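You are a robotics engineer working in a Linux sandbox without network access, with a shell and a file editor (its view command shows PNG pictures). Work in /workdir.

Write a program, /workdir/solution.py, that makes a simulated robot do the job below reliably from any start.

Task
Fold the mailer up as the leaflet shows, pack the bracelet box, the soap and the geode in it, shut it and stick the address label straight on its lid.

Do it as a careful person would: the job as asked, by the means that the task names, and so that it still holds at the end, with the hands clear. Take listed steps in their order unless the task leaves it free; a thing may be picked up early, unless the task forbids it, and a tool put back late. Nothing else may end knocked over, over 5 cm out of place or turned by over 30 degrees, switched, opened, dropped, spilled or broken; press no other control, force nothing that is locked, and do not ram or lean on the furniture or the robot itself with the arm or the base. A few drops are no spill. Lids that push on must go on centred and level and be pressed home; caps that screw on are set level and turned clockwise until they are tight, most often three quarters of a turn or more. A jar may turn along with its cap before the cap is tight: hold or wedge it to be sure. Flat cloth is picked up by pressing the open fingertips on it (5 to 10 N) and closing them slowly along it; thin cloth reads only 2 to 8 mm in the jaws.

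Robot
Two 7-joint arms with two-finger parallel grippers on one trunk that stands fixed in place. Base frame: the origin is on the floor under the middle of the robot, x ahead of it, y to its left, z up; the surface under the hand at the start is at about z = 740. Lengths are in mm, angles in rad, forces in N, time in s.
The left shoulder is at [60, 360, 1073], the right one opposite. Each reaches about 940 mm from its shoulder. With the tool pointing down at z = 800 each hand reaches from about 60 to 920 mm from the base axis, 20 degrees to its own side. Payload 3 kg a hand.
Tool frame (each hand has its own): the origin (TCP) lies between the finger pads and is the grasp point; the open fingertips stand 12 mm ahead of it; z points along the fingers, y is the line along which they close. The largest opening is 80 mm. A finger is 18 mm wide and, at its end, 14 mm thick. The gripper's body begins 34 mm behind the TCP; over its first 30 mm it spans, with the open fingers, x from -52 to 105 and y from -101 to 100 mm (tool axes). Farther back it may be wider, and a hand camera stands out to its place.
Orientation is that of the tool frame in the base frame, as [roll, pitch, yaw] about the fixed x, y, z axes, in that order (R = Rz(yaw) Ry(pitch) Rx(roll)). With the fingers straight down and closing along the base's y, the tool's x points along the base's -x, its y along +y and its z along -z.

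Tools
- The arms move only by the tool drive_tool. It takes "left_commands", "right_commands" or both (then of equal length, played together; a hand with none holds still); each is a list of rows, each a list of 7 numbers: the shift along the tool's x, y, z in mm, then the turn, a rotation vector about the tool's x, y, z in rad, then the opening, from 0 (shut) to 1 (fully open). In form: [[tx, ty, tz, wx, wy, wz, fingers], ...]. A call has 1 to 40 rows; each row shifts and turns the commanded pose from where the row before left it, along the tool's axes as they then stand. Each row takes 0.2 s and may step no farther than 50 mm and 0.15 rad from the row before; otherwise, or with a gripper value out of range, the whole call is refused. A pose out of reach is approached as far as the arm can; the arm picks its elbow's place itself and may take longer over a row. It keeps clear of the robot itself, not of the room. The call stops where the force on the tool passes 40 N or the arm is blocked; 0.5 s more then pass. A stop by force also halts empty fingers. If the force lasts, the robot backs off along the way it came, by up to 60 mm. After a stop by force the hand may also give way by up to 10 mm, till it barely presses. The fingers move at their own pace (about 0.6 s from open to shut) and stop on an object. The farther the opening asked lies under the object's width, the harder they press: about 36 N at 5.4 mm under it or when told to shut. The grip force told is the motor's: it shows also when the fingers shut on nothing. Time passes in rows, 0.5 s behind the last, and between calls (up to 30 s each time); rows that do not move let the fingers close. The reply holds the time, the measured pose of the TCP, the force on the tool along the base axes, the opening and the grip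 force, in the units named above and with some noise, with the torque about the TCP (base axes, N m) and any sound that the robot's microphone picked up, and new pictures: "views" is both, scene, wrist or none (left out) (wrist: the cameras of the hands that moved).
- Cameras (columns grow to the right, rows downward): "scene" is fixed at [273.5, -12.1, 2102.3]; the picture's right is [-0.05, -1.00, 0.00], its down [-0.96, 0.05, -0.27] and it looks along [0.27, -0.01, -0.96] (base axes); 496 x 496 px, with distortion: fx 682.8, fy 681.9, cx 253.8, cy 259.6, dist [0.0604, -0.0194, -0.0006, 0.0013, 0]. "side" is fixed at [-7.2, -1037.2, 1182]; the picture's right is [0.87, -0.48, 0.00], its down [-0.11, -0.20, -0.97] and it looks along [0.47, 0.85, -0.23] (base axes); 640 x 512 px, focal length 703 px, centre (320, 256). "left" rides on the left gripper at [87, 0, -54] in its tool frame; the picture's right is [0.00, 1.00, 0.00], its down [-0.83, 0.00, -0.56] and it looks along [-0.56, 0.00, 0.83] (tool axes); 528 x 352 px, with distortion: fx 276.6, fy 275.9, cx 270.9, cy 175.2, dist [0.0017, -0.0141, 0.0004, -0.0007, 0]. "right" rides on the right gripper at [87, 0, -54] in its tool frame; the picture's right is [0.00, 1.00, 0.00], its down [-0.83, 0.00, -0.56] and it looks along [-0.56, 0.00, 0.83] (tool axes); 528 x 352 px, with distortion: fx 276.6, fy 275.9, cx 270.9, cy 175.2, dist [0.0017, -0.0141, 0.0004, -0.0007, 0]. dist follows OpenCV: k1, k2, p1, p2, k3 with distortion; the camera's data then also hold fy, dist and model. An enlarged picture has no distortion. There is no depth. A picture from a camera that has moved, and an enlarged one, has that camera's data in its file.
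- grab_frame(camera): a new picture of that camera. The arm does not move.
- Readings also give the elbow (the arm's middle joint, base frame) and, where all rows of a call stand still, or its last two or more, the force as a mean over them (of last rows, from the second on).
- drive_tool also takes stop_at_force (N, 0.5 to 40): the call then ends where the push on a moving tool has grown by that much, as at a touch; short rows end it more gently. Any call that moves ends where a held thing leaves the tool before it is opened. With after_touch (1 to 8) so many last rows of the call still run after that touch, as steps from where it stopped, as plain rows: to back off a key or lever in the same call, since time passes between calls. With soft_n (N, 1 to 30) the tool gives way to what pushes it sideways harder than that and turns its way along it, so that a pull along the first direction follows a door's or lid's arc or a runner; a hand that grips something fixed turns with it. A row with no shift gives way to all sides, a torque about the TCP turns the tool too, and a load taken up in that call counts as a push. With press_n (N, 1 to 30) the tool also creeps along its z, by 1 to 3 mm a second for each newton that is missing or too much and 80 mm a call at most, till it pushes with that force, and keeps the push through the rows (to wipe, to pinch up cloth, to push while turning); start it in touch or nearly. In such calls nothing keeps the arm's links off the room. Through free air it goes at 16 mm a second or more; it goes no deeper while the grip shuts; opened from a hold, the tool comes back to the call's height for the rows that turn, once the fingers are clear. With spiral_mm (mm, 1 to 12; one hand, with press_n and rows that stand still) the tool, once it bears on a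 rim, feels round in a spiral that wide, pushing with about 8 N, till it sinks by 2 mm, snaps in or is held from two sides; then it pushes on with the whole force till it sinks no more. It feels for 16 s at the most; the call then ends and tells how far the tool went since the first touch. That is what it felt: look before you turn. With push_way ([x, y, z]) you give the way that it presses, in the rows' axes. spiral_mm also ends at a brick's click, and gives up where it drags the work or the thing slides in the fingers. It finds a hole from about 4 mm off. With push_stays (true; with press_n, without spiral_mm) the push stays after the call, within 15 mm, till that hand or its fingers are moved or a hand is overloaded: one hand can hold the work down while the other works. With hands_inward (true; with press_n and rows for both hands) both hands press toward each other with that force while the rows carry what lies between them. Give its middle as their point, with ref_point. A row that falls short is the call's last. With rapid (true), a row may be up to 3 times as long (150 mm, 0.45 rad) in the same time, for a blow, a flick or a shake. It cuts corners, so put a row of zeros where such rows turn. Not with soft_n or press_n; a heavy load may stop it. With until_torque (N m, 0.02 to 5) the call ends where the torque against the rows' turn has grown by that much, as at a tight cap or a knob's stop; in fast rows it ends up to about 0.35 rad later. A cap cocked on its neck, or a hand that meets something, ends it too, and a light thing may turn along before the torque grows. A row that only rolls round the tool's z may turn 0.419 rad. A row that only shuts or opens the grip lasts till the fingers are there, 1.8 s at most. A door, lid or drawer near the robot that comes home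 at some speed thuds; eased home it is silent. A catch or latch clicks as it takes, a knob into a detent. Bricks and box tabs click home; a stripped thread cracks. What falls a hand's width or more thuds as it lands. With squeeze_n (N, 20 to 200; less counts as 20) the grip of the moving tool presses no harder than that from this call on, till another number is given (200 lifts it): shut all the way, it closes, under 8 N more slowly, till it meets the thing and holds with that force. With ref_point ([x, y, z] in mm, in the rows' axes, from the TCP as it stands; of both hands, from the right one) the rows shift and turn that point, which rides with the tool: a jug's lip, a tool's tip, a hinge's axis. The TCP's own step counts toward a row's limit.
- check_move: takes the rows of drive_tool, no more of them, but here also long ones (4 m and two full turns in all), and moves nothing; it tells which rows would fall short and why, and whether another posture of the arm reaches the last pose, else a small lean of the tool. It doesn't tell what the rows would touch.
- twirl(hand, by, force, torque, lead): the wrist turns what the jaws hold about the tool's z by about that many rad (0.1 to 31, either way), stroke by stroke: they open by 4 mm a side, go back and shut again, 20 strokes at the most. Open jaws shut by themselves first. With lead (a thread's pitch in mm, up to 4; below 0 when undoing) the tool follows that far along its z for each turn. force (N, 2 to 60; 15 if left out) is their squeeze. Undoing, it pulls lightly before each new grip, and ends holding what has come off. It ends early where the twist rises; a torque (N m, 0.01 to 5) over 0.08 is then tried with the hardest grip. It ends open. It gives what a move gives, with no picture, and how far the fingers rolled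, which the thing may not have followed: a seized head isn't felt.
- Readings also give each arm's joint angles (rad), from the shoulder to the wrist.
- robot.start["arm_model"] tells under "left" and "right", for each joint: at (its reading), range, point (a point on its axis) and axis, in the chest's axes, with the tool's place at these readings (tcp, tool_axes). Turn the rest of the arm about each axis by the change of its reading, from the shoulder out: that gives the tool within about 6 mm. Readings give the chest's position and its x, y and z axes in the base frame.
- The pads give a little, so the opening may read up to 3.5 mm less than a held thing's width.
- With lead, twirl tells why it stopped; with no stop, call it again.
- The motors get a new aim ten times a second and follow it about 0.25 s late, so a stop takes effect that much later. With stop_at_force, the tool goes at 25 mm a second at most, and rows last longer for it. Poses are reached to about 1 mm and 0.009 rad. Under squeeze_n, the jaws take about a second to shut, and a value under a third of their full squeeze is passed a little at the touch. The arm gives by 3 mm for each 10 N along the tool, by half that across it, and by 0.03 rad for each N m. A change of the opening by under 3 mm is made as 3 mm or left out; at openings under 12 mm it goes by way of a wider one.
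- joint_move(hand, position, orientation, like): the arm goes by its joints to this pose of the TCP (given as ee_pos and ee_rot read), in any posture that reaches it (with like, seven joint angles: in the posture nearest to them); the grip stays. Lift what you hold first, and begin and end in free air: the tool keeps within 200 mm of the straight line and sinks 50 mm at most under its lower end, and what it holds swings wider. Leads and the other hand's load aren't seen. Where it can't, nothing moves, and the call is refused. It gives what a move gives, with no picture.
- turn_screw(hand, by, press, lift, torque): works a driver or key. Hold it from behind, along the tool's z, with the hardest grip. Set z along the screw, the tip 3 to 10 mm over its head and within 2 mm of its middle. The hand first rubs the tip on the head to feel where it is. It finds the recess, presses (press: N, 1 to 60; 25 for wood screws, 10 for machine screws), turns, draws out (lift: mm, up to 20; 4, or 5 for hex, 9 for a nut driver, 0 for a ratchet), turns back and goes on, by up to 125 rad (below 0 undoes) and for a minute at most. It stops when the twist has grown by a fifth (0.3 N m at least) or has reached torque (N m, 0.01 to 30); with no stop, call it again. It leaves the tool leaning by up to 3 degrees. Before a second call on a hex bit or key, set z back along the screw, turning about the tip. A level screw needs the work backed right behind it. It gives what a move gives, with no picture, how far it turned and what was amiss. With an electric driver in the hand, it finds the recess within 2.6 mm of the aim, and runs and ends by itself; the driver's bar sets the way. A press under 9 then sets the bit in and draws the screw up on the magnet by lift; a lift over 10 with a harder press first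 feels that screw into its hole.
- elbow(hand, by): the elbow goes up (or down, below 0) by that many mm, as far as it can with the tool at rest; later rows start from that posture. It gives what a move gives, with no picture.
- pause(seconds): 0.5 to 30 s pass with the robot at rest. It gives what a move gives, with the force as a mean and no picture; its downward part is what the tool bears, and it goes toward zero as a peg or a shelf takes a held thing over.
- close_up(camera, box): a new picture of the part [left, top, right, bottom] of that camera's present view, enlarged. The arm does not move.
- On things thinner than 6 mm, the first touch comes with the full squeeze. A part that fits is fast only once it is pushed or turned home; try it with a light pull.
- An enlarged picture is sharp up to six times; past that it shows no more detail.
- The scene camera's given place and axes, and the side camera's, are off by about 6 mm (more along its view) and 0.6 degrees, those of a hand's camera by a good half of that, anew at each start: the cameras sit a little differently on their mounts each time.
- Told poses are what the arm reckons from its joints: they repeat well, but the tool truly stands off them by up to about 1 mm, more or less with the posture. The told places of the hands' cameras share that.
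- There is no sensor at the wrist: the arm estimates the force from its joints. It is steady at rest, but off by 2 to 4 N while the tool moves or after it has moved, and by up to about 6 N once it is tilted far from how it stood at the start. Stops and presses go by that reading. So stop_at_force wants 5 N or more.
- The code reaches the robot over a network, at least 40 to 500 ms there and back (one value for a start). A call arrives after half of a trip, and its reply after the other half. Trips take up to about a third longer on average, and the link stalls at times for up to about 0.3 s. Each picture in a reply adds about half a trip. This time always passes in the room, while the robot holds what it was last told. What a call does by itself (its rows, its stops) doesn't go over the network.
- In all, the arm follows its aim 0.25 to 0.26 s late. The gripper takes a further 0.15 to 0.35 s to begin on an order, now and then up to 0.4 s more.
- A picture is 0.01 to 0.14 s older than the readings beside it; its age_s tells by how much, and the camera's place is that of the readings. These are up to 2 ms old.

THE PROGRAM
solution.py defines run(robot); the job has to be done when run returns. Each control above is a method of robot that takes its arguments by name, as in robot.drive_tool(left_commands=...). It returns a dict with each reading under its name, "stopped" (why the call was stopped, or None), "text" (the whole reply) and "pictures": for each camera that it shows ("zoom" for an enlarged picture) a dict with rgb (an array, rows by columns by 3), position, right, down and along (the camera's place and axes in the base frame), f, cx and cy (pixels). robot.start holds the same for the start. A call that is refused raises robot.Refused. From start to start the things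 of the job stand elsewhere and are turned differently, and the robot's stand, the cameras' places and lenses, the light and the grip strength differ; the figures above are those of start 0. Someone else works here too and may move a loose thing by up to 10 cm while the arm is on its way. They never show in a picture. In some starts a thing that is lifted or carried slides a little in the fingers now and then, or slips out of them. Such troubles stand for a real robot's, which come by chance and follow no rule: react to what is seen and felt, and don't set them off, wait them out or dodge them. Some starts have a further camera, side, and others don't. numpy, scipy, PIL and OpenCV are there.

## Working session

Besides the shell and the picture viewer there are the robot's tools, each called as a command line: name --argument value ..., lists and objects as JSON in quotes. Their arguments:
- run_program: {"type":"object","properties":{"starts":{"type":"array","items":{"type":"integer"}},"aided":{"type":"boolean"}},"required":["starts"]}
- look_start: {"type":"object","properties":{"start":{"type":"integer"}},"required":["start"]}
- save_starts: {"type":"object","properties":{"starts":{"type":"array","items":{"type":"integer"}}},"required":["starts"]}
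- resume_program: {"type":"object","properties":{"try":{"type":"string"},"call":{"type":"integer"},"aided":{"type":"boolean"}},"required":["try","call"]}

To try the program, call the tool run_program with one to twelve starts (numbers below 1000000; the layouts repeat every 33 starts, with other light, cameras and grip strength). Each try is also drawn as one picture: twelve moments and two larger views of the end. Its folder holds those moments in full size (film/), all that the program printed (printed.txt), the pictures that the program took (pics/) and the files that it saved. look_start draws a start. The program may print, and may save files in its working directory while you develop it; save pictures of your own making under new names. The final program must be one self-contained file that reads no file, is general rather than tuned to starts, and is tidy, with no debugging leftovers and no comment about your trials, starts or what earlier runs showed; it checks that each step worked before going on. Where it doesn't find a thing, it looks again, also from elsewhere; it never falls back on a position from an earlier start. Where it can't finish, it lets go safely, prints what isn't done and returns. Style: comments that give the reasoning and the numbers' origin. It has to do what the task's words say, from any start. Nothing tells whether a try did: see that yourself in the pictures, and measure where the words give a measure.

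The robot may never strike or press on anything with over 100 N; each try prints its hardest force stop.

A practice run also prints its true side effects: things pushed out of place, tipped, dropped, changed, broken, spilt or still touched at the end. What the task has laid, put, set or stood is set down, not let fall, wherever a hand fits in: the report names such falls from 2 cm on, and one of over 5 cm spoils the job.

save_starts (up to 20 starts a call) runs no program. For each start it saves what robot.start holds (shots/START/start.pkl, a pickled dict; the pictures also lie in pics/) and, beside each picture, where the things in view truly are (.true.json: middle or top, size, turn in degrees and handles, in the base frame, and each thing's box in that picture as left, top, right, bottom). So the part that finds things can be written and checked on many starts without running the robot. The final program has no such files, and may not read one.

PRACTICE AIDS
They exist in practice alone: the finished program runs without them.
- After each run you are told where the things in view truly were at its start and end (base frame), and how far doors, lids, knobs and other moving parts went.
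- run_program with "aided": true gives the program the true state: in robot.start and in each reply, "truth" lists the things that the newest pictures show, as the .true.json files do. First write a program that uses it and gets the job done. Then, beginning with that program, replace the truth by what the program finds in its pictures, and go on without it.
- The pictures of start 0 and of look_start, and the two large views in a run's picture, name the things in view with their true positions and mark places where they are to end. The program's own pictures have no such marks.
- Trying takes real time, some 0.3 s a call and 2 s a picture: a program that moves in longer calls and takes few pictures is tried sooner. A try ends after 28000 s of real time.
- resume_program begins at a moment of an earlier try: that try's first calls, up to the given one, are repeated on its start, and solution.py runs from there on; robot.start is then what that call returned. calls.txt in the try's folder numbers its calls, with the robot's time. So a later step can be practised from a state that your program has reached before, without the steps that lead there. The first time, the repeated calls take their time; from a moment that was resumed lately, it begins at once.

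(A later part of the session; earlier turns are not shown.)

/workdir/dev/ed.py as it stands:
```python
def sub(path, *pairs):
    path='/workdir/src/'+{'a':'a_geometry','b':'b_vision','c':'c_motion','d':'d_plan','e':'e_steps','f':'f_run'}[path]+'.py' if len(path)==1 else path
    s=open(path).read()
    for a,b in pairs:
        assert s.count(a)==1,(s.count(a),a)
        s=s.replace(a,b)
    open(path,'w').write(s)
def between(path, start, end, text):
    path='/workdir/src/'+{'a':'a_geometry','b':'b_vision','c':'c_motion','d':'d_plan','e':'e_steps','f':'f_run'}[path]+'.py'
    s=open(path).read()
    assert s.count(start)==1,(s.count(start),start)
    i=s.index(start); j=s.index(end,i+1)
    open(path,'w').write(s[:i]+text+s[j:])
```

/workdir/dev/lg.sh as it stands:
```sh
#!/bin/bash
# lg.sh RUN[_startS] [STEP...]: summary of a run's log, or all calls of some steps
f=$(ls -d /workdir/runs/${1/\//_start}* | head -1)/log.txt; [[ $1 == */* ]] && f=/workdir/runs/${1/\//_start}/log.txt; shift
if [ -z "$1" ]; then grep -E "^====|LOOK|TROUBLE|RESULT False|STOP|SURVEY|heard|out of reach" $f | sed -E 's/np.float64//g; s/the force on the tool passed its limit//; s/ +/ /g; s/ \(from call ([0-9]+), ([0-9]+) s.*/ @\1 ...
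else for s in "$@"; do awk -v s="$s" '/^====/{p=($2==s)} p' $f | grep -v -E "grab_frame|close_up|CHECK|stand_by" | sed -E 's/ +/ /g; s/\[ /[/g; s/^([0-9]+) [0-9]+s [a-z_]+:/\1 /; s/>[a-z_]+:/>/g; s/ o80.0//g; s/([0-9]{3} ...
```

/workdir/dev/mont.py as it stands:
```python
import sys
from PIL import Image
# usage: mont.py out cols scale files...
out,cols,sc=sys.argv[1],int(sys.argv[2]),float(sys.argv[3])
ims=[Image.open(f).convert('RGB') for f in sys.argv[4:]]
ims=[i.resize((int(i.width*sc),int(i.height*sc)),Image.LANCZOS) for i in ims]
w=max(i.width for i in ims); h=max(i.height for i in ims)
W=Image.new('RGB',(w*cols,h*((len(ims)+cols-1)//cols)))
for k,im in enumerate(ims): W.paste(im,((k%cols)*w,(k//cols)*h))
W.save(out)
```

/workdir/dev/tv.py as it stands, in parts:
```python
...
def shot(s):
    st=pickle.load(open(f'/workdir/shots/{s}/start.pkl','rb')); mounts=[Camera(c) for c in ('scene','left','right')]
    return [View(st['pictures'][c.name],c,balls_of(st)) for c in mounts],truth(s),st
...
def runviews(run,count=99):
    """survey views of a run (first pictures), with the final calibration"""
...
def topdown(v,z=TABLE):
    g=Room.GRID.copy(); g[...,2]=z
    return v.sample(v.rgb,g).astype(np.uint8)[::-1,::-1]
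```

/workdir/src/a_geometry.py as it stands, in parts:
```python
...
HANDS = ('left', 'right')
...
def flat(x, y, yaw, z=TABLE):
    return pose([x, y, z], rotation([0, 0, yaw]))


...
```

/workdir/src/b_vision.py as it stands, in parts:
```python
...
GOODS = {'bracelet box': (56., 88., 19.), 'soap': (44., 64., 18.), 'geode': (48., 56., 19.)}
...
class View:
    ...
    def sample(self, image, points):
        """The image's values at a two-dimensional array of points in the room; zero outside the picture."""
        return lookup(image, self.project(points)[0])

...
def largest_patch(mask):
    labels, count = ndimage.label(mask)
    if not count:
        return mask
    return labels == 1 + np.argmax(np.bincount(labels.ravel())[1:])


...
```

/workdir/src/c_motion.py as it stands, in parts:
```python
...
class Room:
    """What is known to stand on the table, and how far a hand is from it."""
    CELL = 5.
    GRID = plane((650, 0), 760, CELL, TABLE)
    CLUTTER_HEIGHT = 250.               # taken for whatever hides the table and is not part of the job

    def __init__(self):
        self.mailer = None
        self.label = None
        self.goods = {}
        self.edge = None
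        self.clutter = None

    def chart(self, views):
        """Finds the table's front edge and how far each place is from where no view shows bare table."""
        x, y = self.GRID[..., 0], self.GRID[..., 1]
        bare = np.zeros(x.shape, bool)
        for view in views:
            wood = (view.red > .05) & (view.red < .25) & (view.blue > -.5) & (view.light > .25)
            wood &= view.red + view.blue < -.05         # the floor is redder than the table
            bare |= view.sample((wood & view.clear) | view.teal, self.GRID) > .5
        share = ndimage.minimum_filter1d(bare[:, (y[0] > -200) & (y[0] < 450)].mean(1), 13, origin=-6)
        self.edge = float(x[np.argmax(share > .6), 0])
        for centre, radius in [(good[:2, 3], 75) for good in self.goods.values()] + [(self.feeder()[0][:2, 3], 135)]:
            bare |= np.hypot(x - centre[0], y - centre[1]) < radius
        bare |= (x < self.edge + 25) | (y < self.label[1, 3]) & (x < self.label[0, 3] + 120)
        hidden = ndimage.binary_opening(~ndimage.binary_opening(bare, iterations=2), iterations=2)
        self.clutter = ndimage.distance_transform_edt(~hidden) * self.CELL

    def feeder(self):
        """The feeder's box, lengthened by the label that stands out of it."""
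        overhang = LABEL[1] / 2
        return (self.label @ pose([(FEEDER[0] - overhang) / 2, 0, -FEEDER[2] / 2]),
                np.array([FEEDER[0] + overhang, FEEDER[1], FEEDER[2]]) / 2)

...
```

View /tmp/m.png

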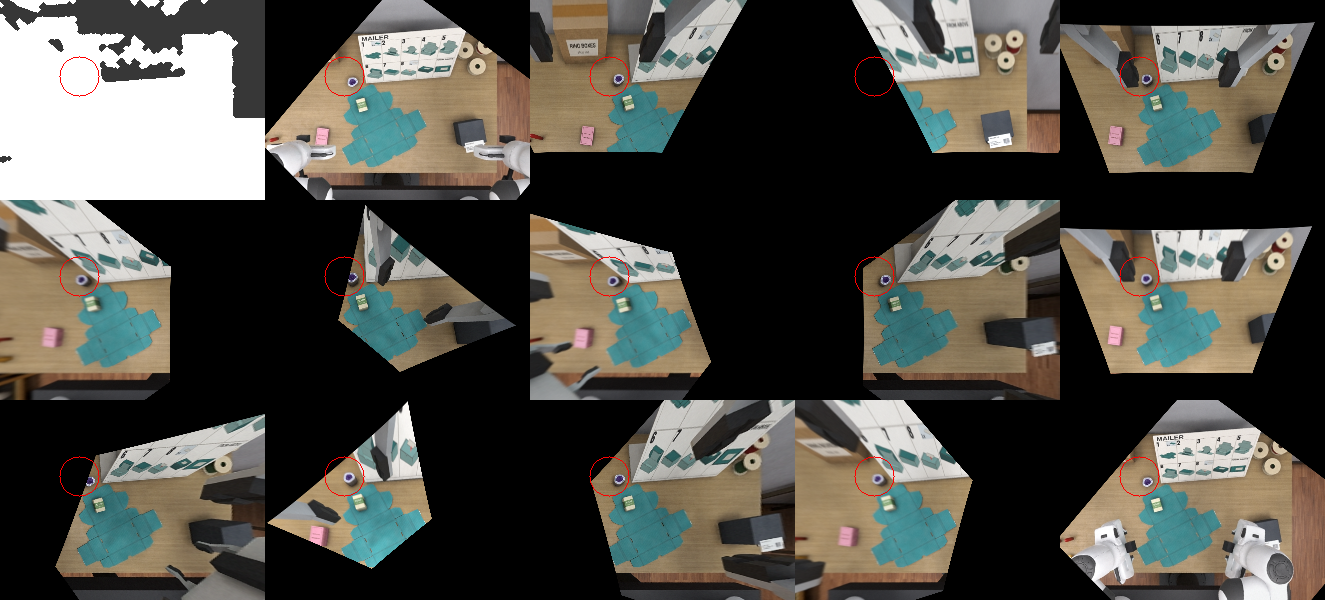

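```bash
cd /workdir && python3 -c "
exec(open('dev/tv.py').read())
ims=[]
for s in range(20):
    vs,tr,st=shot(s)
    acc=np.zeros((305,305,3),np.uint8)
    for v,n in zip(vs,('scene','left','right')):
        v.rgb=st['pictures'][n]['rgb']
    for v in (vs[2],vs[0],vs[1]):
        t=topdown(v); m=(v.sample(v.clear*1.,Room.GRID)[::-1,::-1]>.9); acc[m]=t[m]
    r=Room(); r.label=flat(500,-300,0)
    r.chart(vs); e=r.edge
    acc=np.ascontiguousarray(acc); y0=int((1410-e)/5)
    for d in (440,540): cv2.line(acc,(0,y0-d//5),(305,y0-d//5),(255,0,0),1)
    for g in GOODS:
        if g in tr: c=tr[g]['centre']; cv2.circle(acc,(int((760-c[1])/5),int((1410-c[0])/5)),3,(0,0,255),-1)
    im=np.zeros((160,290,3),np.uint8); part=acc[max(y0-150,0):y0+10,:290]; im[-len(part):]=part
    cv2.putText(im,f'{s} e{e:.0f}',(2,150),0,.45,(255,255,0),1); ims.append(im)
    print(s,e,[(g[:2],round(tr[g]['centre'][0]-e),round(tr[g]['centre'][1])) for g in GOODS if g in tr])
Image.fromarray(np.vstack([np.hstack(ims[k*5:k*5+5]) for k in range(4)])).save('/tmp/m.png')
"
```

```text
0 435.0 [('br', 372, 230), ('so', 305, 326), ('ge', 126, 294)]
1 445.0 [('br', 82, 279), ('so', 315, 242), ('ge', 82, 407)]
2 500.0 [('br', 123, 416), ('so', 363, 346), ('ge', 230, 369)]
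3 400.0 [('br', 342, 90), ('so', 338, 262), ('ge', 156, 249)]
4 260.0 [('br', 169, 374), ('so', 328, 177), ('ge', 442, 224)]
5 345.0 [('br', 87, 194), ('so', 214, 336), ('ge', 246, 200)]
6 400.0 [('br', 194, 269), ('so', 120, 485), ('ge', 37, 333)]
7 390.0 [('br', 133, 309), ('so', 241, 192), ('ge', 350, 96)]
8 450.0 [('br', 46, 378), ('so', 145, 311), ('ge', 277, 355)]
9 395.0 [('br', 120, 383), ('so', 310, 388), ('ge', 213, 436)]
10 450.0 [('br', 79, 468), ('so', 254, 350), ('ge', 355, 279)]
11 450.0 [('br', 117, 256), ('so', 266, 211), ('ge', 342, 308)]
12 340.0 [('br', 71, 269), ('so', 181, 308), ('ge', 315, 153)]
13 495.0 [('br', 217, 391), ('so', 363, 266), ('ge', 79, 291)]
14 435.0 [('br', -9, 318), ('so', 264, 266), ('ge', 112, 364)]
15 340.0 [('br', 122, 344), ('so', 254, 325), ('ge', 445, 190)]
16 450.0 [('br', 94, 339), ('so', 120, 454), ('ge', 320, 258)]
17 495.0 [('br', 89, 470), ('so', 95, 311), ('ge', 356, 270)]
18 395.0 [('br', 271, 255), ('so', 99, 209), ('ge', 376, 269)]
19 385.0 [('br', 116, 275), ('so', 271, 259), ('ge', 335, 174)]
```

View /tmp/m.png

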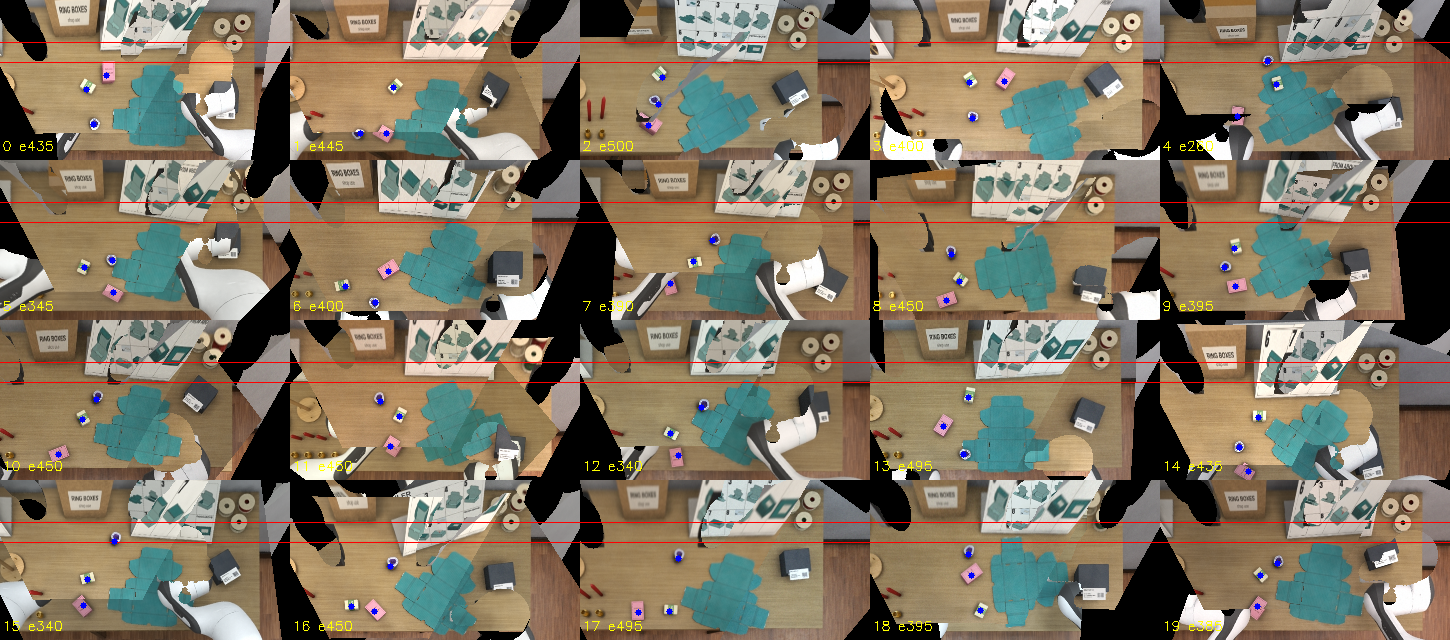

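```bash
cd /workdir && python3 - <<'E'
exec(open('/workdir/dev/ed.py').read())
between('c','    def chart(self, views):','    def feeder(self):','''    def chart(self, views):
        """Finds the table's front edge and how far each place is from where no view shows bare table."""
        x, y = self.GRID[..., 0], self.GRID[..., 1]
        bare, teal = np.zeros((2, *x.shape), bool)
        for view in views:
            wood = (view.red > .05) & (view.red < .25) & (view.blue > -.5) & (view.light > .25) & (view.light < 1.2)
            wood &= view.red + view.blue < -.05         # the floor is redder than the table
            bare |= view.sample(wood & view.clear, self.GRID) > .5
            teal |= view.sample(view.teal, self.GRID) > .5
        bare |= largest_patch(ndimage.binary_opening(teal, iterations=4))
        share = ndimage.minimum_filter1d(bare[:, (y[0] > -200) & (y[0] < 450)].mean(1), 13, origin=-6)
        self.edge = float(x[np.argmax(share > .6), 0])
        for centre, radius in [(good[:2, 3], 55) for good in self.goods.values()] + [(self.feeder()[0][:2, 3], 135)]:
            bare |= np.hypot(x - centre[0], y - centre[1]) < radius
        bare |= (x < self.edge + 25) | (y < self.label[1, 3]) & (x < self.label[0, 3] + 120)
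        bare &= x < self.edge + self.FREE_DEPTH
        hidden = ndimage.binary_opening(~ndimage.binary_opening(bare, iterations=2), iterations=2)
        self.clutter = ndimage.distance_transform_edt(~hidden) * self.CELL

''')
sub('c',("""is not part of the job
""","""is not part of the job
    FREE_DEPTH = 530.                   # the back of the bench holds brown cartons, which can't be told from it
"""))
E
python3 -c "
exec(open('dev/tv.py').read())
ims=[]
for run in ('083/4','083/11','083/0','083/14','083/18','070/3'):
    vs,st=runviews(run,14)
    r=Room(); r.__dict__.update(st['room']); old=np.unpackbits(r.clutter)[:305*305].reshape(305,305)[::-1,::-1]
    r.chart(vs); new=(r.clutter==0)[::-1,::-1]
    acc=np.zeros((305,305,3),np.uint8)
    for v in (vs[4],vs[2],vs[1],vs[0]):
        t=topdown(v); m=t.sum(-1)>0; acc[m]=t[m]
    for m,c in ((old,(255,0,0)),(new,(0,0,255))):
        cv2.drawContours(acc,cv2.findContours(np.ascontiguousarray(m).astype(np.uint8),cv2.RETR_LIST,cv2.CHAIN_APPROX_NONE)[0],-1,c,1)
    ims.append(cv2.resize(acc[50:250,:290],None,fx=1.6,fy=1.6)); print(run,st['room']['edge'],r.edge)
Image.fromarray(np.vstack([np.hstack(ims[k*3:k*3+3]) for k in range(2)])).save('/tmp/m.png')
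"
```

```text
083/4 250.0 250.0
083/11 450.0 450.0
083/0 450.0 450.0
083/14 350.0 350.0
083/18 400.0 400.0
070/3 400.0 400.0
```

View /tmp/m.png

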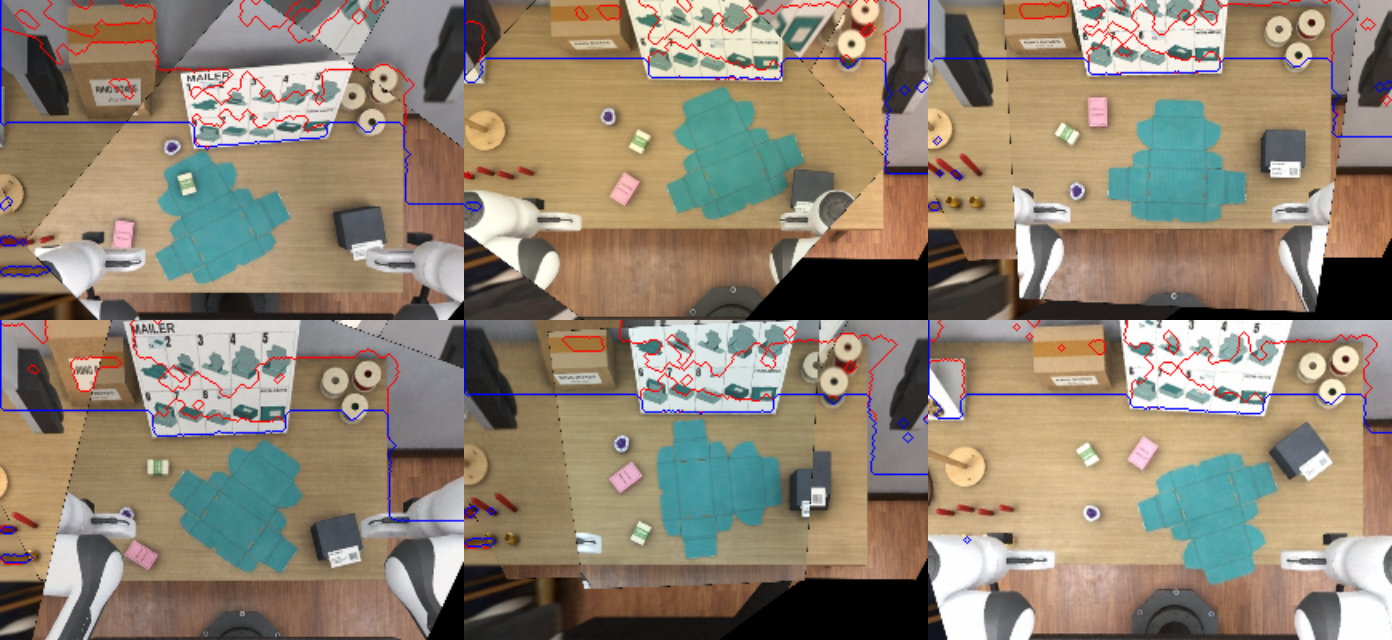

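```bash
cd /workdir && python3 - <<'E'
exec(open('/workdir/dev/ed.py').read())
between('c','    def chart(self, views):','    def feeder(self):','''    def chart(self, views):
        """Finds the table's front edge and how far each place is from the things that are not part of the job.

        A large thing stands where no view shows bare table. Seen from aside a slim one hides the table only at its
        very foot, so beyond the goods it is enough that most views don't show it."""
        x, y = self.GRID[..., 0], self.GRID[..., 1]
        seen, wood, teal = np.zeros((3, *x.shape))
        for view in views:
            wooden = (view.red > .05) & (view.red < .25) & (view.blue > -.5) & (view.light > .25) & (view.light < 1.2)
            wooden &= view.red + view.blue < -.05       # the floor is redder than the table
            for count, mask in ((seen, view.clear), (wood, wooden & view.clear), (teal, view.teal)):
                count += view.sample(mask, self.GRID) > .5
        bare = (wood > 0) | largest_patch(ndimage.binary_opening(teal > 0, iterations=4))
        share = ndimage.minimum_filter1d(bare[:, (y[0] > -200) & (y[0] < 450)].mean(1), 13, origin=-6)
        self.edge = float(x[np.argmax(share > .6), 0])
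        known = (x < self.edge + 25) | (y < self.label[1, 3]) & (x < self.label[0, 3] + 120)
        for centre, radius in [(good[:2, 3], 60) for good in self.goods.values()] + [(self.feeder()[0][:2, 3], 135)]:
            known |= np.hypot(x - centre[0], y - centre[1]) < radius
        large = ndimage.binary_opening(~ndimage.binary_opening(bare | known, iterations=2), iterations=2)
        slim = ndimage.binary_opening((wood < .55 * seen) & ~known & (y > max(good[1, 3] for good in self.goods.values()) + 60) & (y > 480))
        self.clutter = ndimage.distance_transform_edt(~(large | slim | (x > self.edge + self.FREE_DEPTH))) * self.CELL

''')
E
cat > /tmp/c.py <<'E'
exec(open('dev/tv.py').read())
ims=[]
for run in ('083/4','083/11','083/0','083/14','083/18','070/3'):
    vs,st=runviews(run,14)
    r=Room(); r.__dict__.update(st['room'])
    r.chart(vs); new=(r.clutter==0)[::-1,::-1]
    acc=np.zeros((305,305,3),np.uint8)
    for v in (vs[4],vs[2],vs[0],vs[1]):
        t=topdown(v); m=t.sum(-1)>0; acc[m]=t[m]
    acc=cv2.resize(acc,None,fx=2,fy=2); new=np.kron(new,np.ones((2,2)))
    cv2.drawContours(acc,cv2.findContours(np.ascontiguousarray(new).astype(np.uint8),cv2.RETR_LIST,cv2.CHAIN_APPROX_NONE)[0],-1,(0,0,255),1)
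    ims.append(acc[130:480,:230]); print(run,st['room']['edge'],r.edge)
Image.fromarray(np.hstack(ims)).save('/tmp/m.png')
E
python3 /tmp/c.py
```

```text
083/4 250.0 250.0
083/11 450.0 450.0
083/0 450.0 450.0
083/14 350.0 350.0
083/18 400.0 400.0
070/3 400.0 400.0
```

View /tmp/m.png

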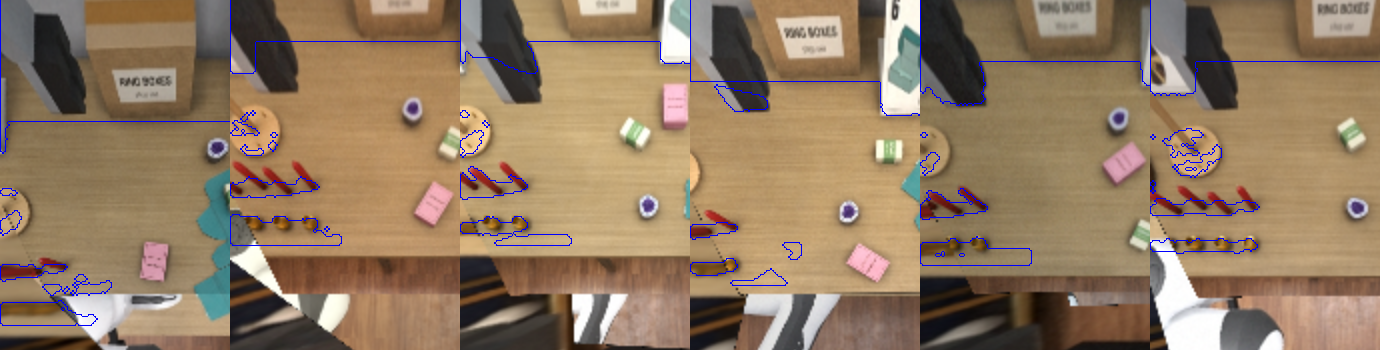

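```bash
cd /workdir && python3 - <<'E'
exec(open('/workdir/dev/ed.py').read())
sub('c',("""            for count, mask in ((seen, view.clear), (wood, wooden & view.clear), (teal, view.teal)):""",
"""            on_hand = view.camera.name in HANDS         # the arms hide much from the scene camera
            for count, mask in ((seen, view.clear & on_hand), (wood, wooden & view.clear), (teal, view.teal)):"""))
E
W=200 dev/lg.sh 083/4 22 23 24 | grep -v joint_move | head -48; for r in 11 18 0; do W=200 dev/lg.sh 083/$r 3 | grep -v joint_move | grep -B3 -A3 STOP | head -9; done; W=200 dev/lg.sh 083/11 11 | grep -v joint_move | grep -B3 -A6 STOP | head -14
```

```text
==== 22 peel the label off (from call 646, 1173 s, real 1332 s)
648 1854>1843 travel 9 |r [392 -364 965.8] F[1 1 1] o80.1 e158
651 1863 travel 26 |r [392 -450 837.2] F[0 -1 1] o23.1 e274
652 1864 move 11 |r [381 -394 824.9] F[1 -1 3] o23.1 e280
653 1865 move 3 |r [381 -395 829.3] F[-2 -1 2] o14.3
654 1866 move 2 |r [382 -396 832.6] F[1 0 2] o0.7
655 1867 move 8 |r [383 -404 852.2] F[0 -2 1] o0.7 e273
656 1868 move 20 |r [387 -427 932.3] F[0 -1 0] o0.7 e257
 RESULT True
==== 23 lay the label on the lid (from call 657, 1198 s, real 1355 s)
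659 1886>1477 travel 10 |l [480 159 842.3] F[0 0 0] o13.9 e269
660 1886>1478 land 3 |l [479 159 818.9] F[3 1 -2] o0.0
661 1886>1478 land 7 |l [478 159 813.5] F[2 -1 12] o0.0 e273
663 1887 travel 40 |r [470 37. 888.5] F[0 -3 2] o0.7 e282
664 1887 travel 1 |r [472 48. 887.7] F[-1 -2 0] o0.7
665 1888 move 5 |r [471 50. 858.7] F[-1 -3 3] o0.7
666 1890 move 18 |r [472 31.6 825 ] F[-1 -1 2] o0.7 e291
667 1892 move 10 |l [484 106 826.6] F[2 0 -2] o0.0 e262
668 1893 land 1 |l [484 106 818.9] F[2 1 -1] o0.0
669 1893 land 7 |l [483 106 813.4] F[3 -1 10] o0.0 e265
670 1894 move 2 |r [473 32.6 826.8] F[1 -2 2] o12.5
671 1895 move 21 |r [475 3.5 827.2] F[0 -2 2] o12.5 e296
672 1896 move 4 |r [476 -6.4 862.6] F[0 -2 2] o12.5
673 1897>1487>1484 move 2 |l [481 105 814.5] F[2 1 -2] o0.0
674 1897>1488 move 3 |l [482 105 840.5] F[1 0 -1] o0.0
 RESULT True
==== 24 smooth the label down (from call 674, 1238 s, real 1411 s)
 LOOK x=485(-1.2) y=85 yaw=-85 F=90 B=90 L=84 T=91 lbe=90 lfe=90 lw=88 lo=90 lt=93 li=87 rbe=90 rfe=90 rw=87 ro=90 rt=93(+3.2) ri=87 [0.2s 0.98]
681 1904>1477 travel 10 |l [479 157 843.4] F[1 0 -1] o14.1 e269
682 1904>1478 land 4 |l [480 160 819.1] F[2 0 -1] o0.0
683 1904>1478 land 9 |l [479 160 813.2] F[3 -1 22] o0.0 e273
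685 1907 travel 14 |r [482 116 830.4] F[1 -2 2] o0.0 e168
686 1908 feel 2 |r [484 115 818.8] F[0 -2 1] o0.0
687 1908 feel 6 |r [483 114 813.4] F[1 1 4] o0.0 e167
688 1908 feel 1 |r [483 114 813.3] F[1 1 5] o0.0
689 1909 move 18 |r [490 30. 813.4] F[-1 3 6] o0.0 e182
690 1910 move 4 |r [491 28. 830.6] F[1 -2 2] o0.0
692 1907 travel 13 |r [470 113 830.5] F[2 0 2] o0.0 e169
693 1908 feel 2 |r [470 115 819.2] F[1 -2 1] o0.0
694 1908 feel 6 |r [470 114 812.9] F[2 1 3] o0.0 e169
695 1908 feel 1 |r [470 114 812.7] F[2 0 5] o0.0
696 1909 move 18 |r [477 31.1 812.8] F[0 5 10] o0.0 e184
697 1910 move 4 |r [478 27.9 828.8] F[1 0 2] o0.0
699 1907 travel 13 |r [495 118 828.1] F[2 -2 1] o0.0 e169
700 1908 feel 2 |r [498 116 820.2] F[1 0 0] o0.0
701 1908 feel 6 |r [497 116 814 ] F[1 -1 2] o0.0 e169
702 1909 move 18 |r [504 31.6 814 ] F[-2 6 7] o0.0 e185
703 1910 move 4 |r [505 29. 830.2] F[0 0 1] o0.0
 LOOK x=565 y=59 yaw=-0 F=21 [0.1s 0.99]
126 1520 travel 12 |r [564 -75.8 775.9] F[-1 -1 1] o79.9 e197
127 1521 move 3 |r [564 -73.5 761.5] F[-2 1 1] o79.9
128 1523 move 18 |r [564 -60.6 760.5] F[1 0 0] o79.9 e196 STOP stopped in row 4 (left hand): the force on the tool passed its limit at 40 N (the readings
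 TROUBLE stopped in row 4 (left hand): the force on the tool passed its limit at 40 N (the readings are from after the stop); the commanded pose is now the measured one
129 1954 withdraw pause |l [565 67.1 757.7] F[1 -1 5] o79.9 e127 |r [564 -60.4 760.7] F[1 0 0] o79.9 e195
130 1954 withdraw 11 |l [564 83.5 808.2] F[1 1 2] o79.9 e123
140 1515>1498 feel 6 |r [549 -103 752.2] F[-3 2 6] o79.9 e-122f
141 1515>1499 move 1 |r [549 -103 752.2] F[-5 1 5] o79.9
142 1515>1502 move 7 |r [549 -95.8 752.1] F[-4 -5 4] o78.6 e-123f
143 1515>1507 move 10 |r [550 -89.3 776.1] F[-1 2 -1] o79.9 e-124f STOP stopped in row 9 (left hand): the force on the tool passed its limit at 40 N (the readings
 TROUBLE stopped in row 9 (left hand): the force on the tool passed its limit at 40 N (the readings are from after the stop); the commanded pose is now the measured one
144 1954 withdraw pause |l [524 77.7 758 ] F[-2 -2 2] o79.9 e125 |r [550 -89.9 775.5] F[-1 2 -1] o79.9 e-124f
145 1954 withdraw 11 |l [523 94.9 808.9] F[-2 -2 0] o79.7 e118
 LOOK x=565 y=50 yaw=0 F=22 [0.1s 0.99]
130 1520 travel 12 |r [564 -83.9 776.2] F[-1 -1 -1] e205
131 1521 move 4 |r [565 -82.1 761.1] F[-1 -1 0]
132 1523 move 18 |r [564 -68.9 760.6] F[-2 0 -1] e203 STOP stopped in row 4 (left hand): the force on the tool passed its limit at 41 N (the readings
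 TROUBLE stopped in row 4 (left hand): the force on the tool passed its limit at 41 N (the readings are from after the stop); the commanded pose is now the measured one
133 1954 withdraw pause |l [565 58. 758.2] F[0 2 5] e111 |r [564 -68.8 760.7] F[-2 0 -1] e203
134 1954 withdraw 11 |l [565 75. 808.8] F[0 0 0] o79.6 e105
354 1704 move 12 |l [568 259 770.6] F[0 0 3] o38.0 e58
355 1705>1484 move 3 |r [539 94.1 813.3] F[-1 -2 2] o0.0
356 1706 move 1 |l [569 267 769.8] F[-1 2 0] o27.1
357 1710 move 1 |l [570 273 771.5] F[2 2 3] o9.2 STOP stopped in row 1 (right hand): the force on the tool passed its limit at 40 N (the reading
 TROUBLE stopped in row 1 (right hand): the force on the tool passed its limit at 40 N (the readings are from after the stop); the commanded pose is now the measured one
358 1954 withdraw pause |l [569 273 771.4] F[1 1 3] o9.2 e59 |r [539 94. 813.4] F[-1 0 3] o0.0 e136
359 1954 withdraw 1 |l [569 273 771.4] F[2 0 0] o49.2
360 1954 withdraw 11 |l [569 273 826.6] F[0 1 -1] o49.2 e53
361 1954 withdraw 11 |r [539 87.8 868.2] F[1 0 -1] o0.0 e133
 LOOK x=573 y=183 yaw=-93 F=90 B=87 L=-21 T=19 lbe=77 lfe=84(-5.5) lo=91 lt=90(+10.5) li=90(-9.6) rbe=82 rfe=84 ro=90 rt=90 ri=90 [1.2s 0.98]
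```

View /workdir/runs/083_start11/film.png

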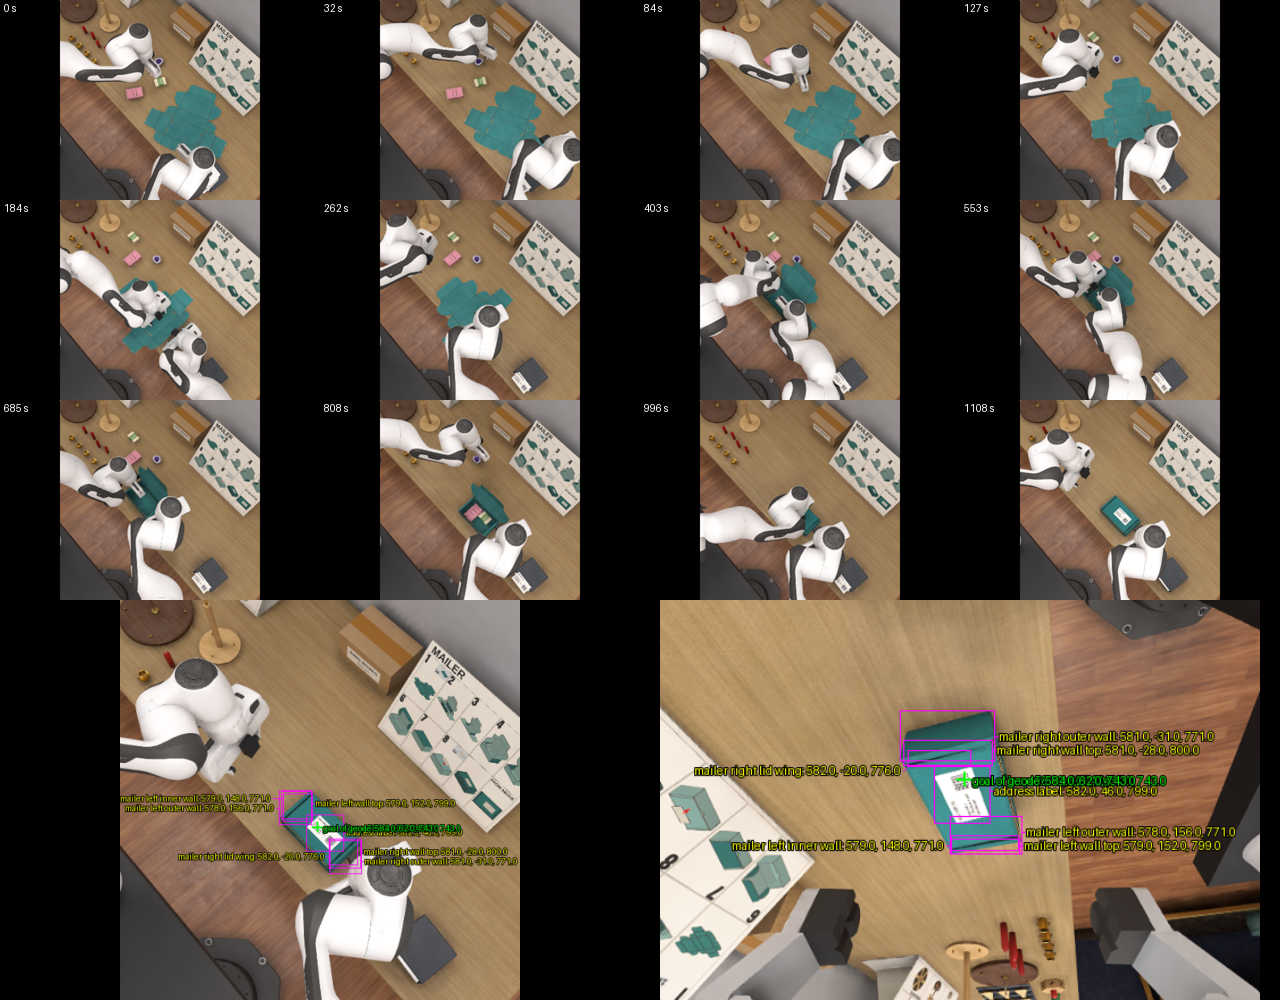

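```bash
cd /workdir && for r in 11 18; do W=200 dev/lg.sh 083/$r 22 | grep -v joint_move | sed -n 4,8p; done; ls runs/083_start4/pics/*.png | sort -t/ -k4 -n | tail -11 | xargs -n1 basename | tr '\n' ' '; python3 dev/mont.py /tmp/m.png 3 1 $(ls runs/083_start4/pics/*.png | sort -t/ -k4 -n | tail -11 | head -6)
```

```text
611 1864 move 10 |r [472 -352 825.3] F[0 -1 0] o24.1 e277
612 1865 move 3 |r [472 -352 828.8] F[0 2 -1] o13.9
613 1866 move 2 |r [473 -354 831.9] F[0 2 -1] o0.3
614 1867 move 8 |r [472 -361 852.5] F[0 1 0] o0.3 e270
615 1868 move 20 |r [470 -384 931.2] F[1 3 1] o0.3 e250
667 1864 move 10 |r [537 -352 825.1] F[-2 -1 0] o24.3 e-91f
668 1865 move 3 |r [538 -352 829.1] F[-1 1 -1] o14.3
669 1866 move 2 |r [537 -352 832.9] F[-3 4 1] o0.5
670 1867 move 8 |r [538 -361 851.9] F[-1 3 -2] o0.5 e-90f
671 1868 move 20 |r [538 -384 931.5] F[-1 1 -1] o0.5 e-76f
735_left.png 736_right.png 766_zoom.png 767_left.png 768_right.png 771_zoom.png 772_left.png 773_right.png 802_zoom.png 803_left.png 804_right.png 
```

View /tmp/m.png

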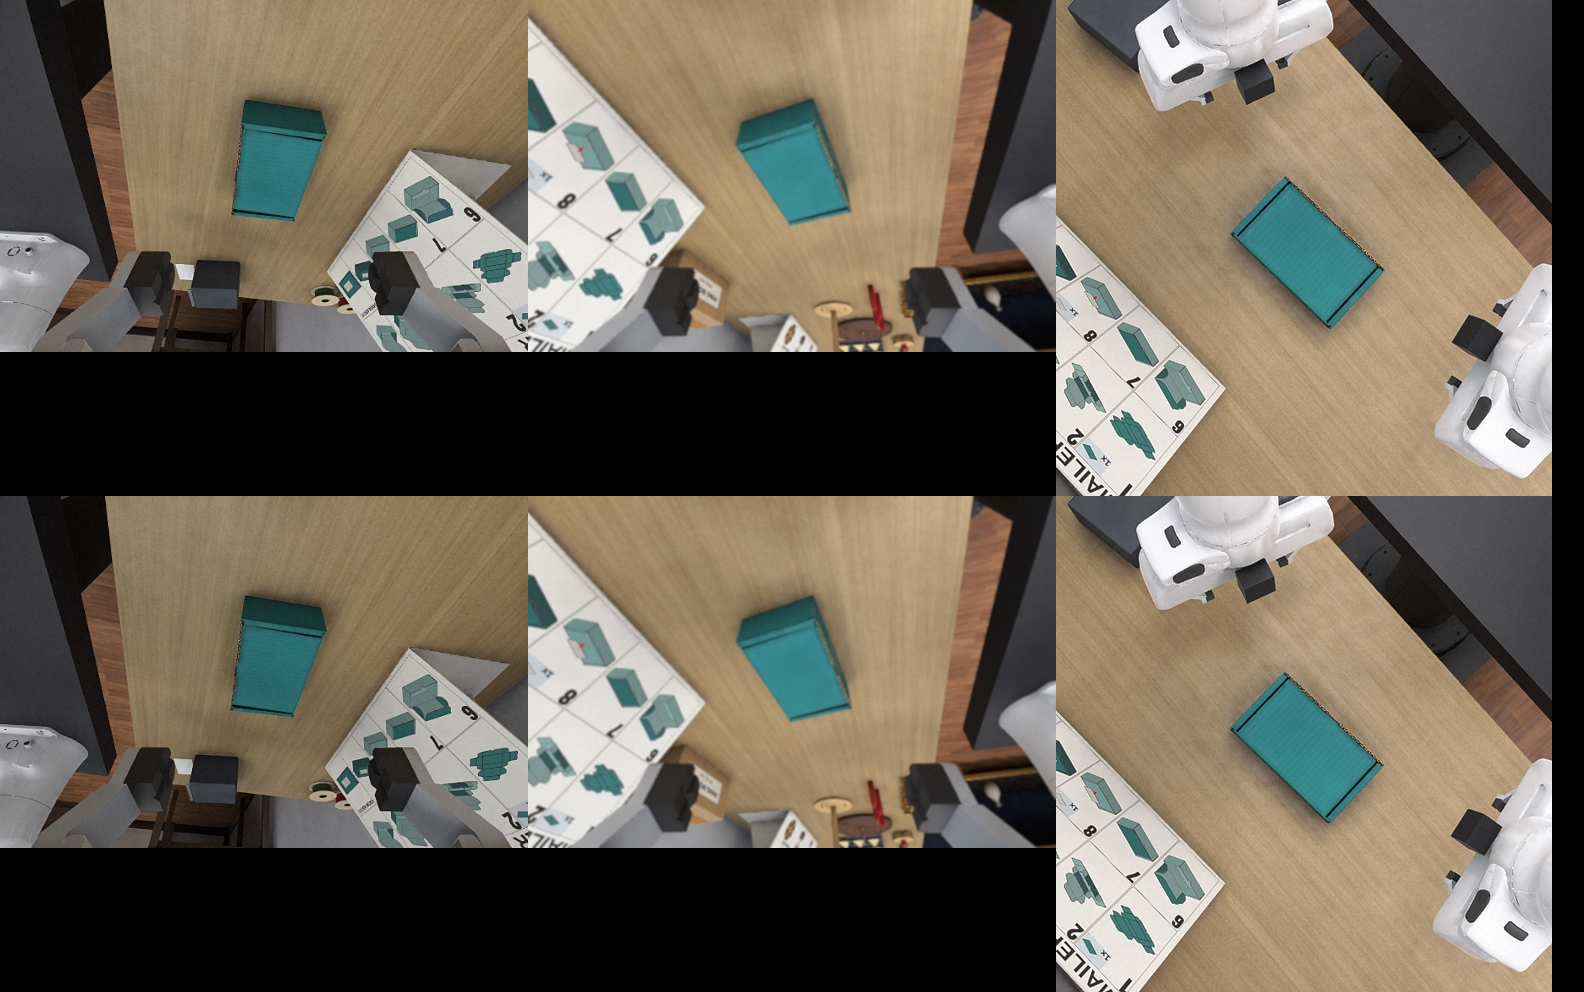

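```bash
cd /workdir && ls runs/083_start4/pics/*.png | sort -t/ -k4 -n | tail -15 | head -4 | xargs -n1 basename | tr '\n' ' '; python3 dev/mont.py /tmp/m.png 3 1 $(ls runs/083_start4/pics/*.png | sort -t/ -k4 -n | tail -14 | head -2) $(ls runs/083_start11/pics/*.png | sort -t/ -k4 -n | tail -7 | head -1); f=$(ls runs/083_start4/pics/*.png | sort -t/ -k4 -n | tail -13 | head -1); ls ${f%.png}*; sed -n '649,658p' runs/083_start4/calls.txt; grep -n "^65[1-7] " runs/083_start4/log.txt | cut -c1-250
```

```text
702_right.png 705_right.png 713_zoom.png 734_zoom.png runs/083_start4/pics/713_zoom.json
runs/083_start4/pics/713_zoom.png
649 1178.1 s grab_frame
650 1178.6 s check_move
651 1184.6 s drive_tool
652 1187.6 s drive_tool
653 1189.0 s drive_tool
654 1190.7 s drive_tool
655 1193.0 s drive_tool
656 1197.8 s drive_tool
657 1198.1 s close_up
658 1198.6 s check_move
644:651 1185s peel_label:1863 travel 26 |r [ 392.6 -450.5  837.2] F[ 0 -1  1] o23.1 e274
645:652 1188s peel_label:1864 move 11 |r [ 381.9 -394.8  824.9] F[ 1 -1  3] o23.1 e280
646:653 1189s peel_label:1865 move 3 |r [ 381.7 -395.2  829.3] F[-2 -1  2] o14.3
647:654 1191s peel_label:1866 move 2 |r [ 382.1 -396.8  832.6] F[1 0 2] o0.7
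648:655 1193s peel_label:1867 move 8 |r [ 383.3 -404.6  852.2] F[ 0 -2  1] o0.7 e273
649:656 1198s peel_label:1868 move 20 |r [ 387.1 -427.1  932.3] F[ 0 -1  0] o0.7 e257
650:657 close_up scene pic 122
```

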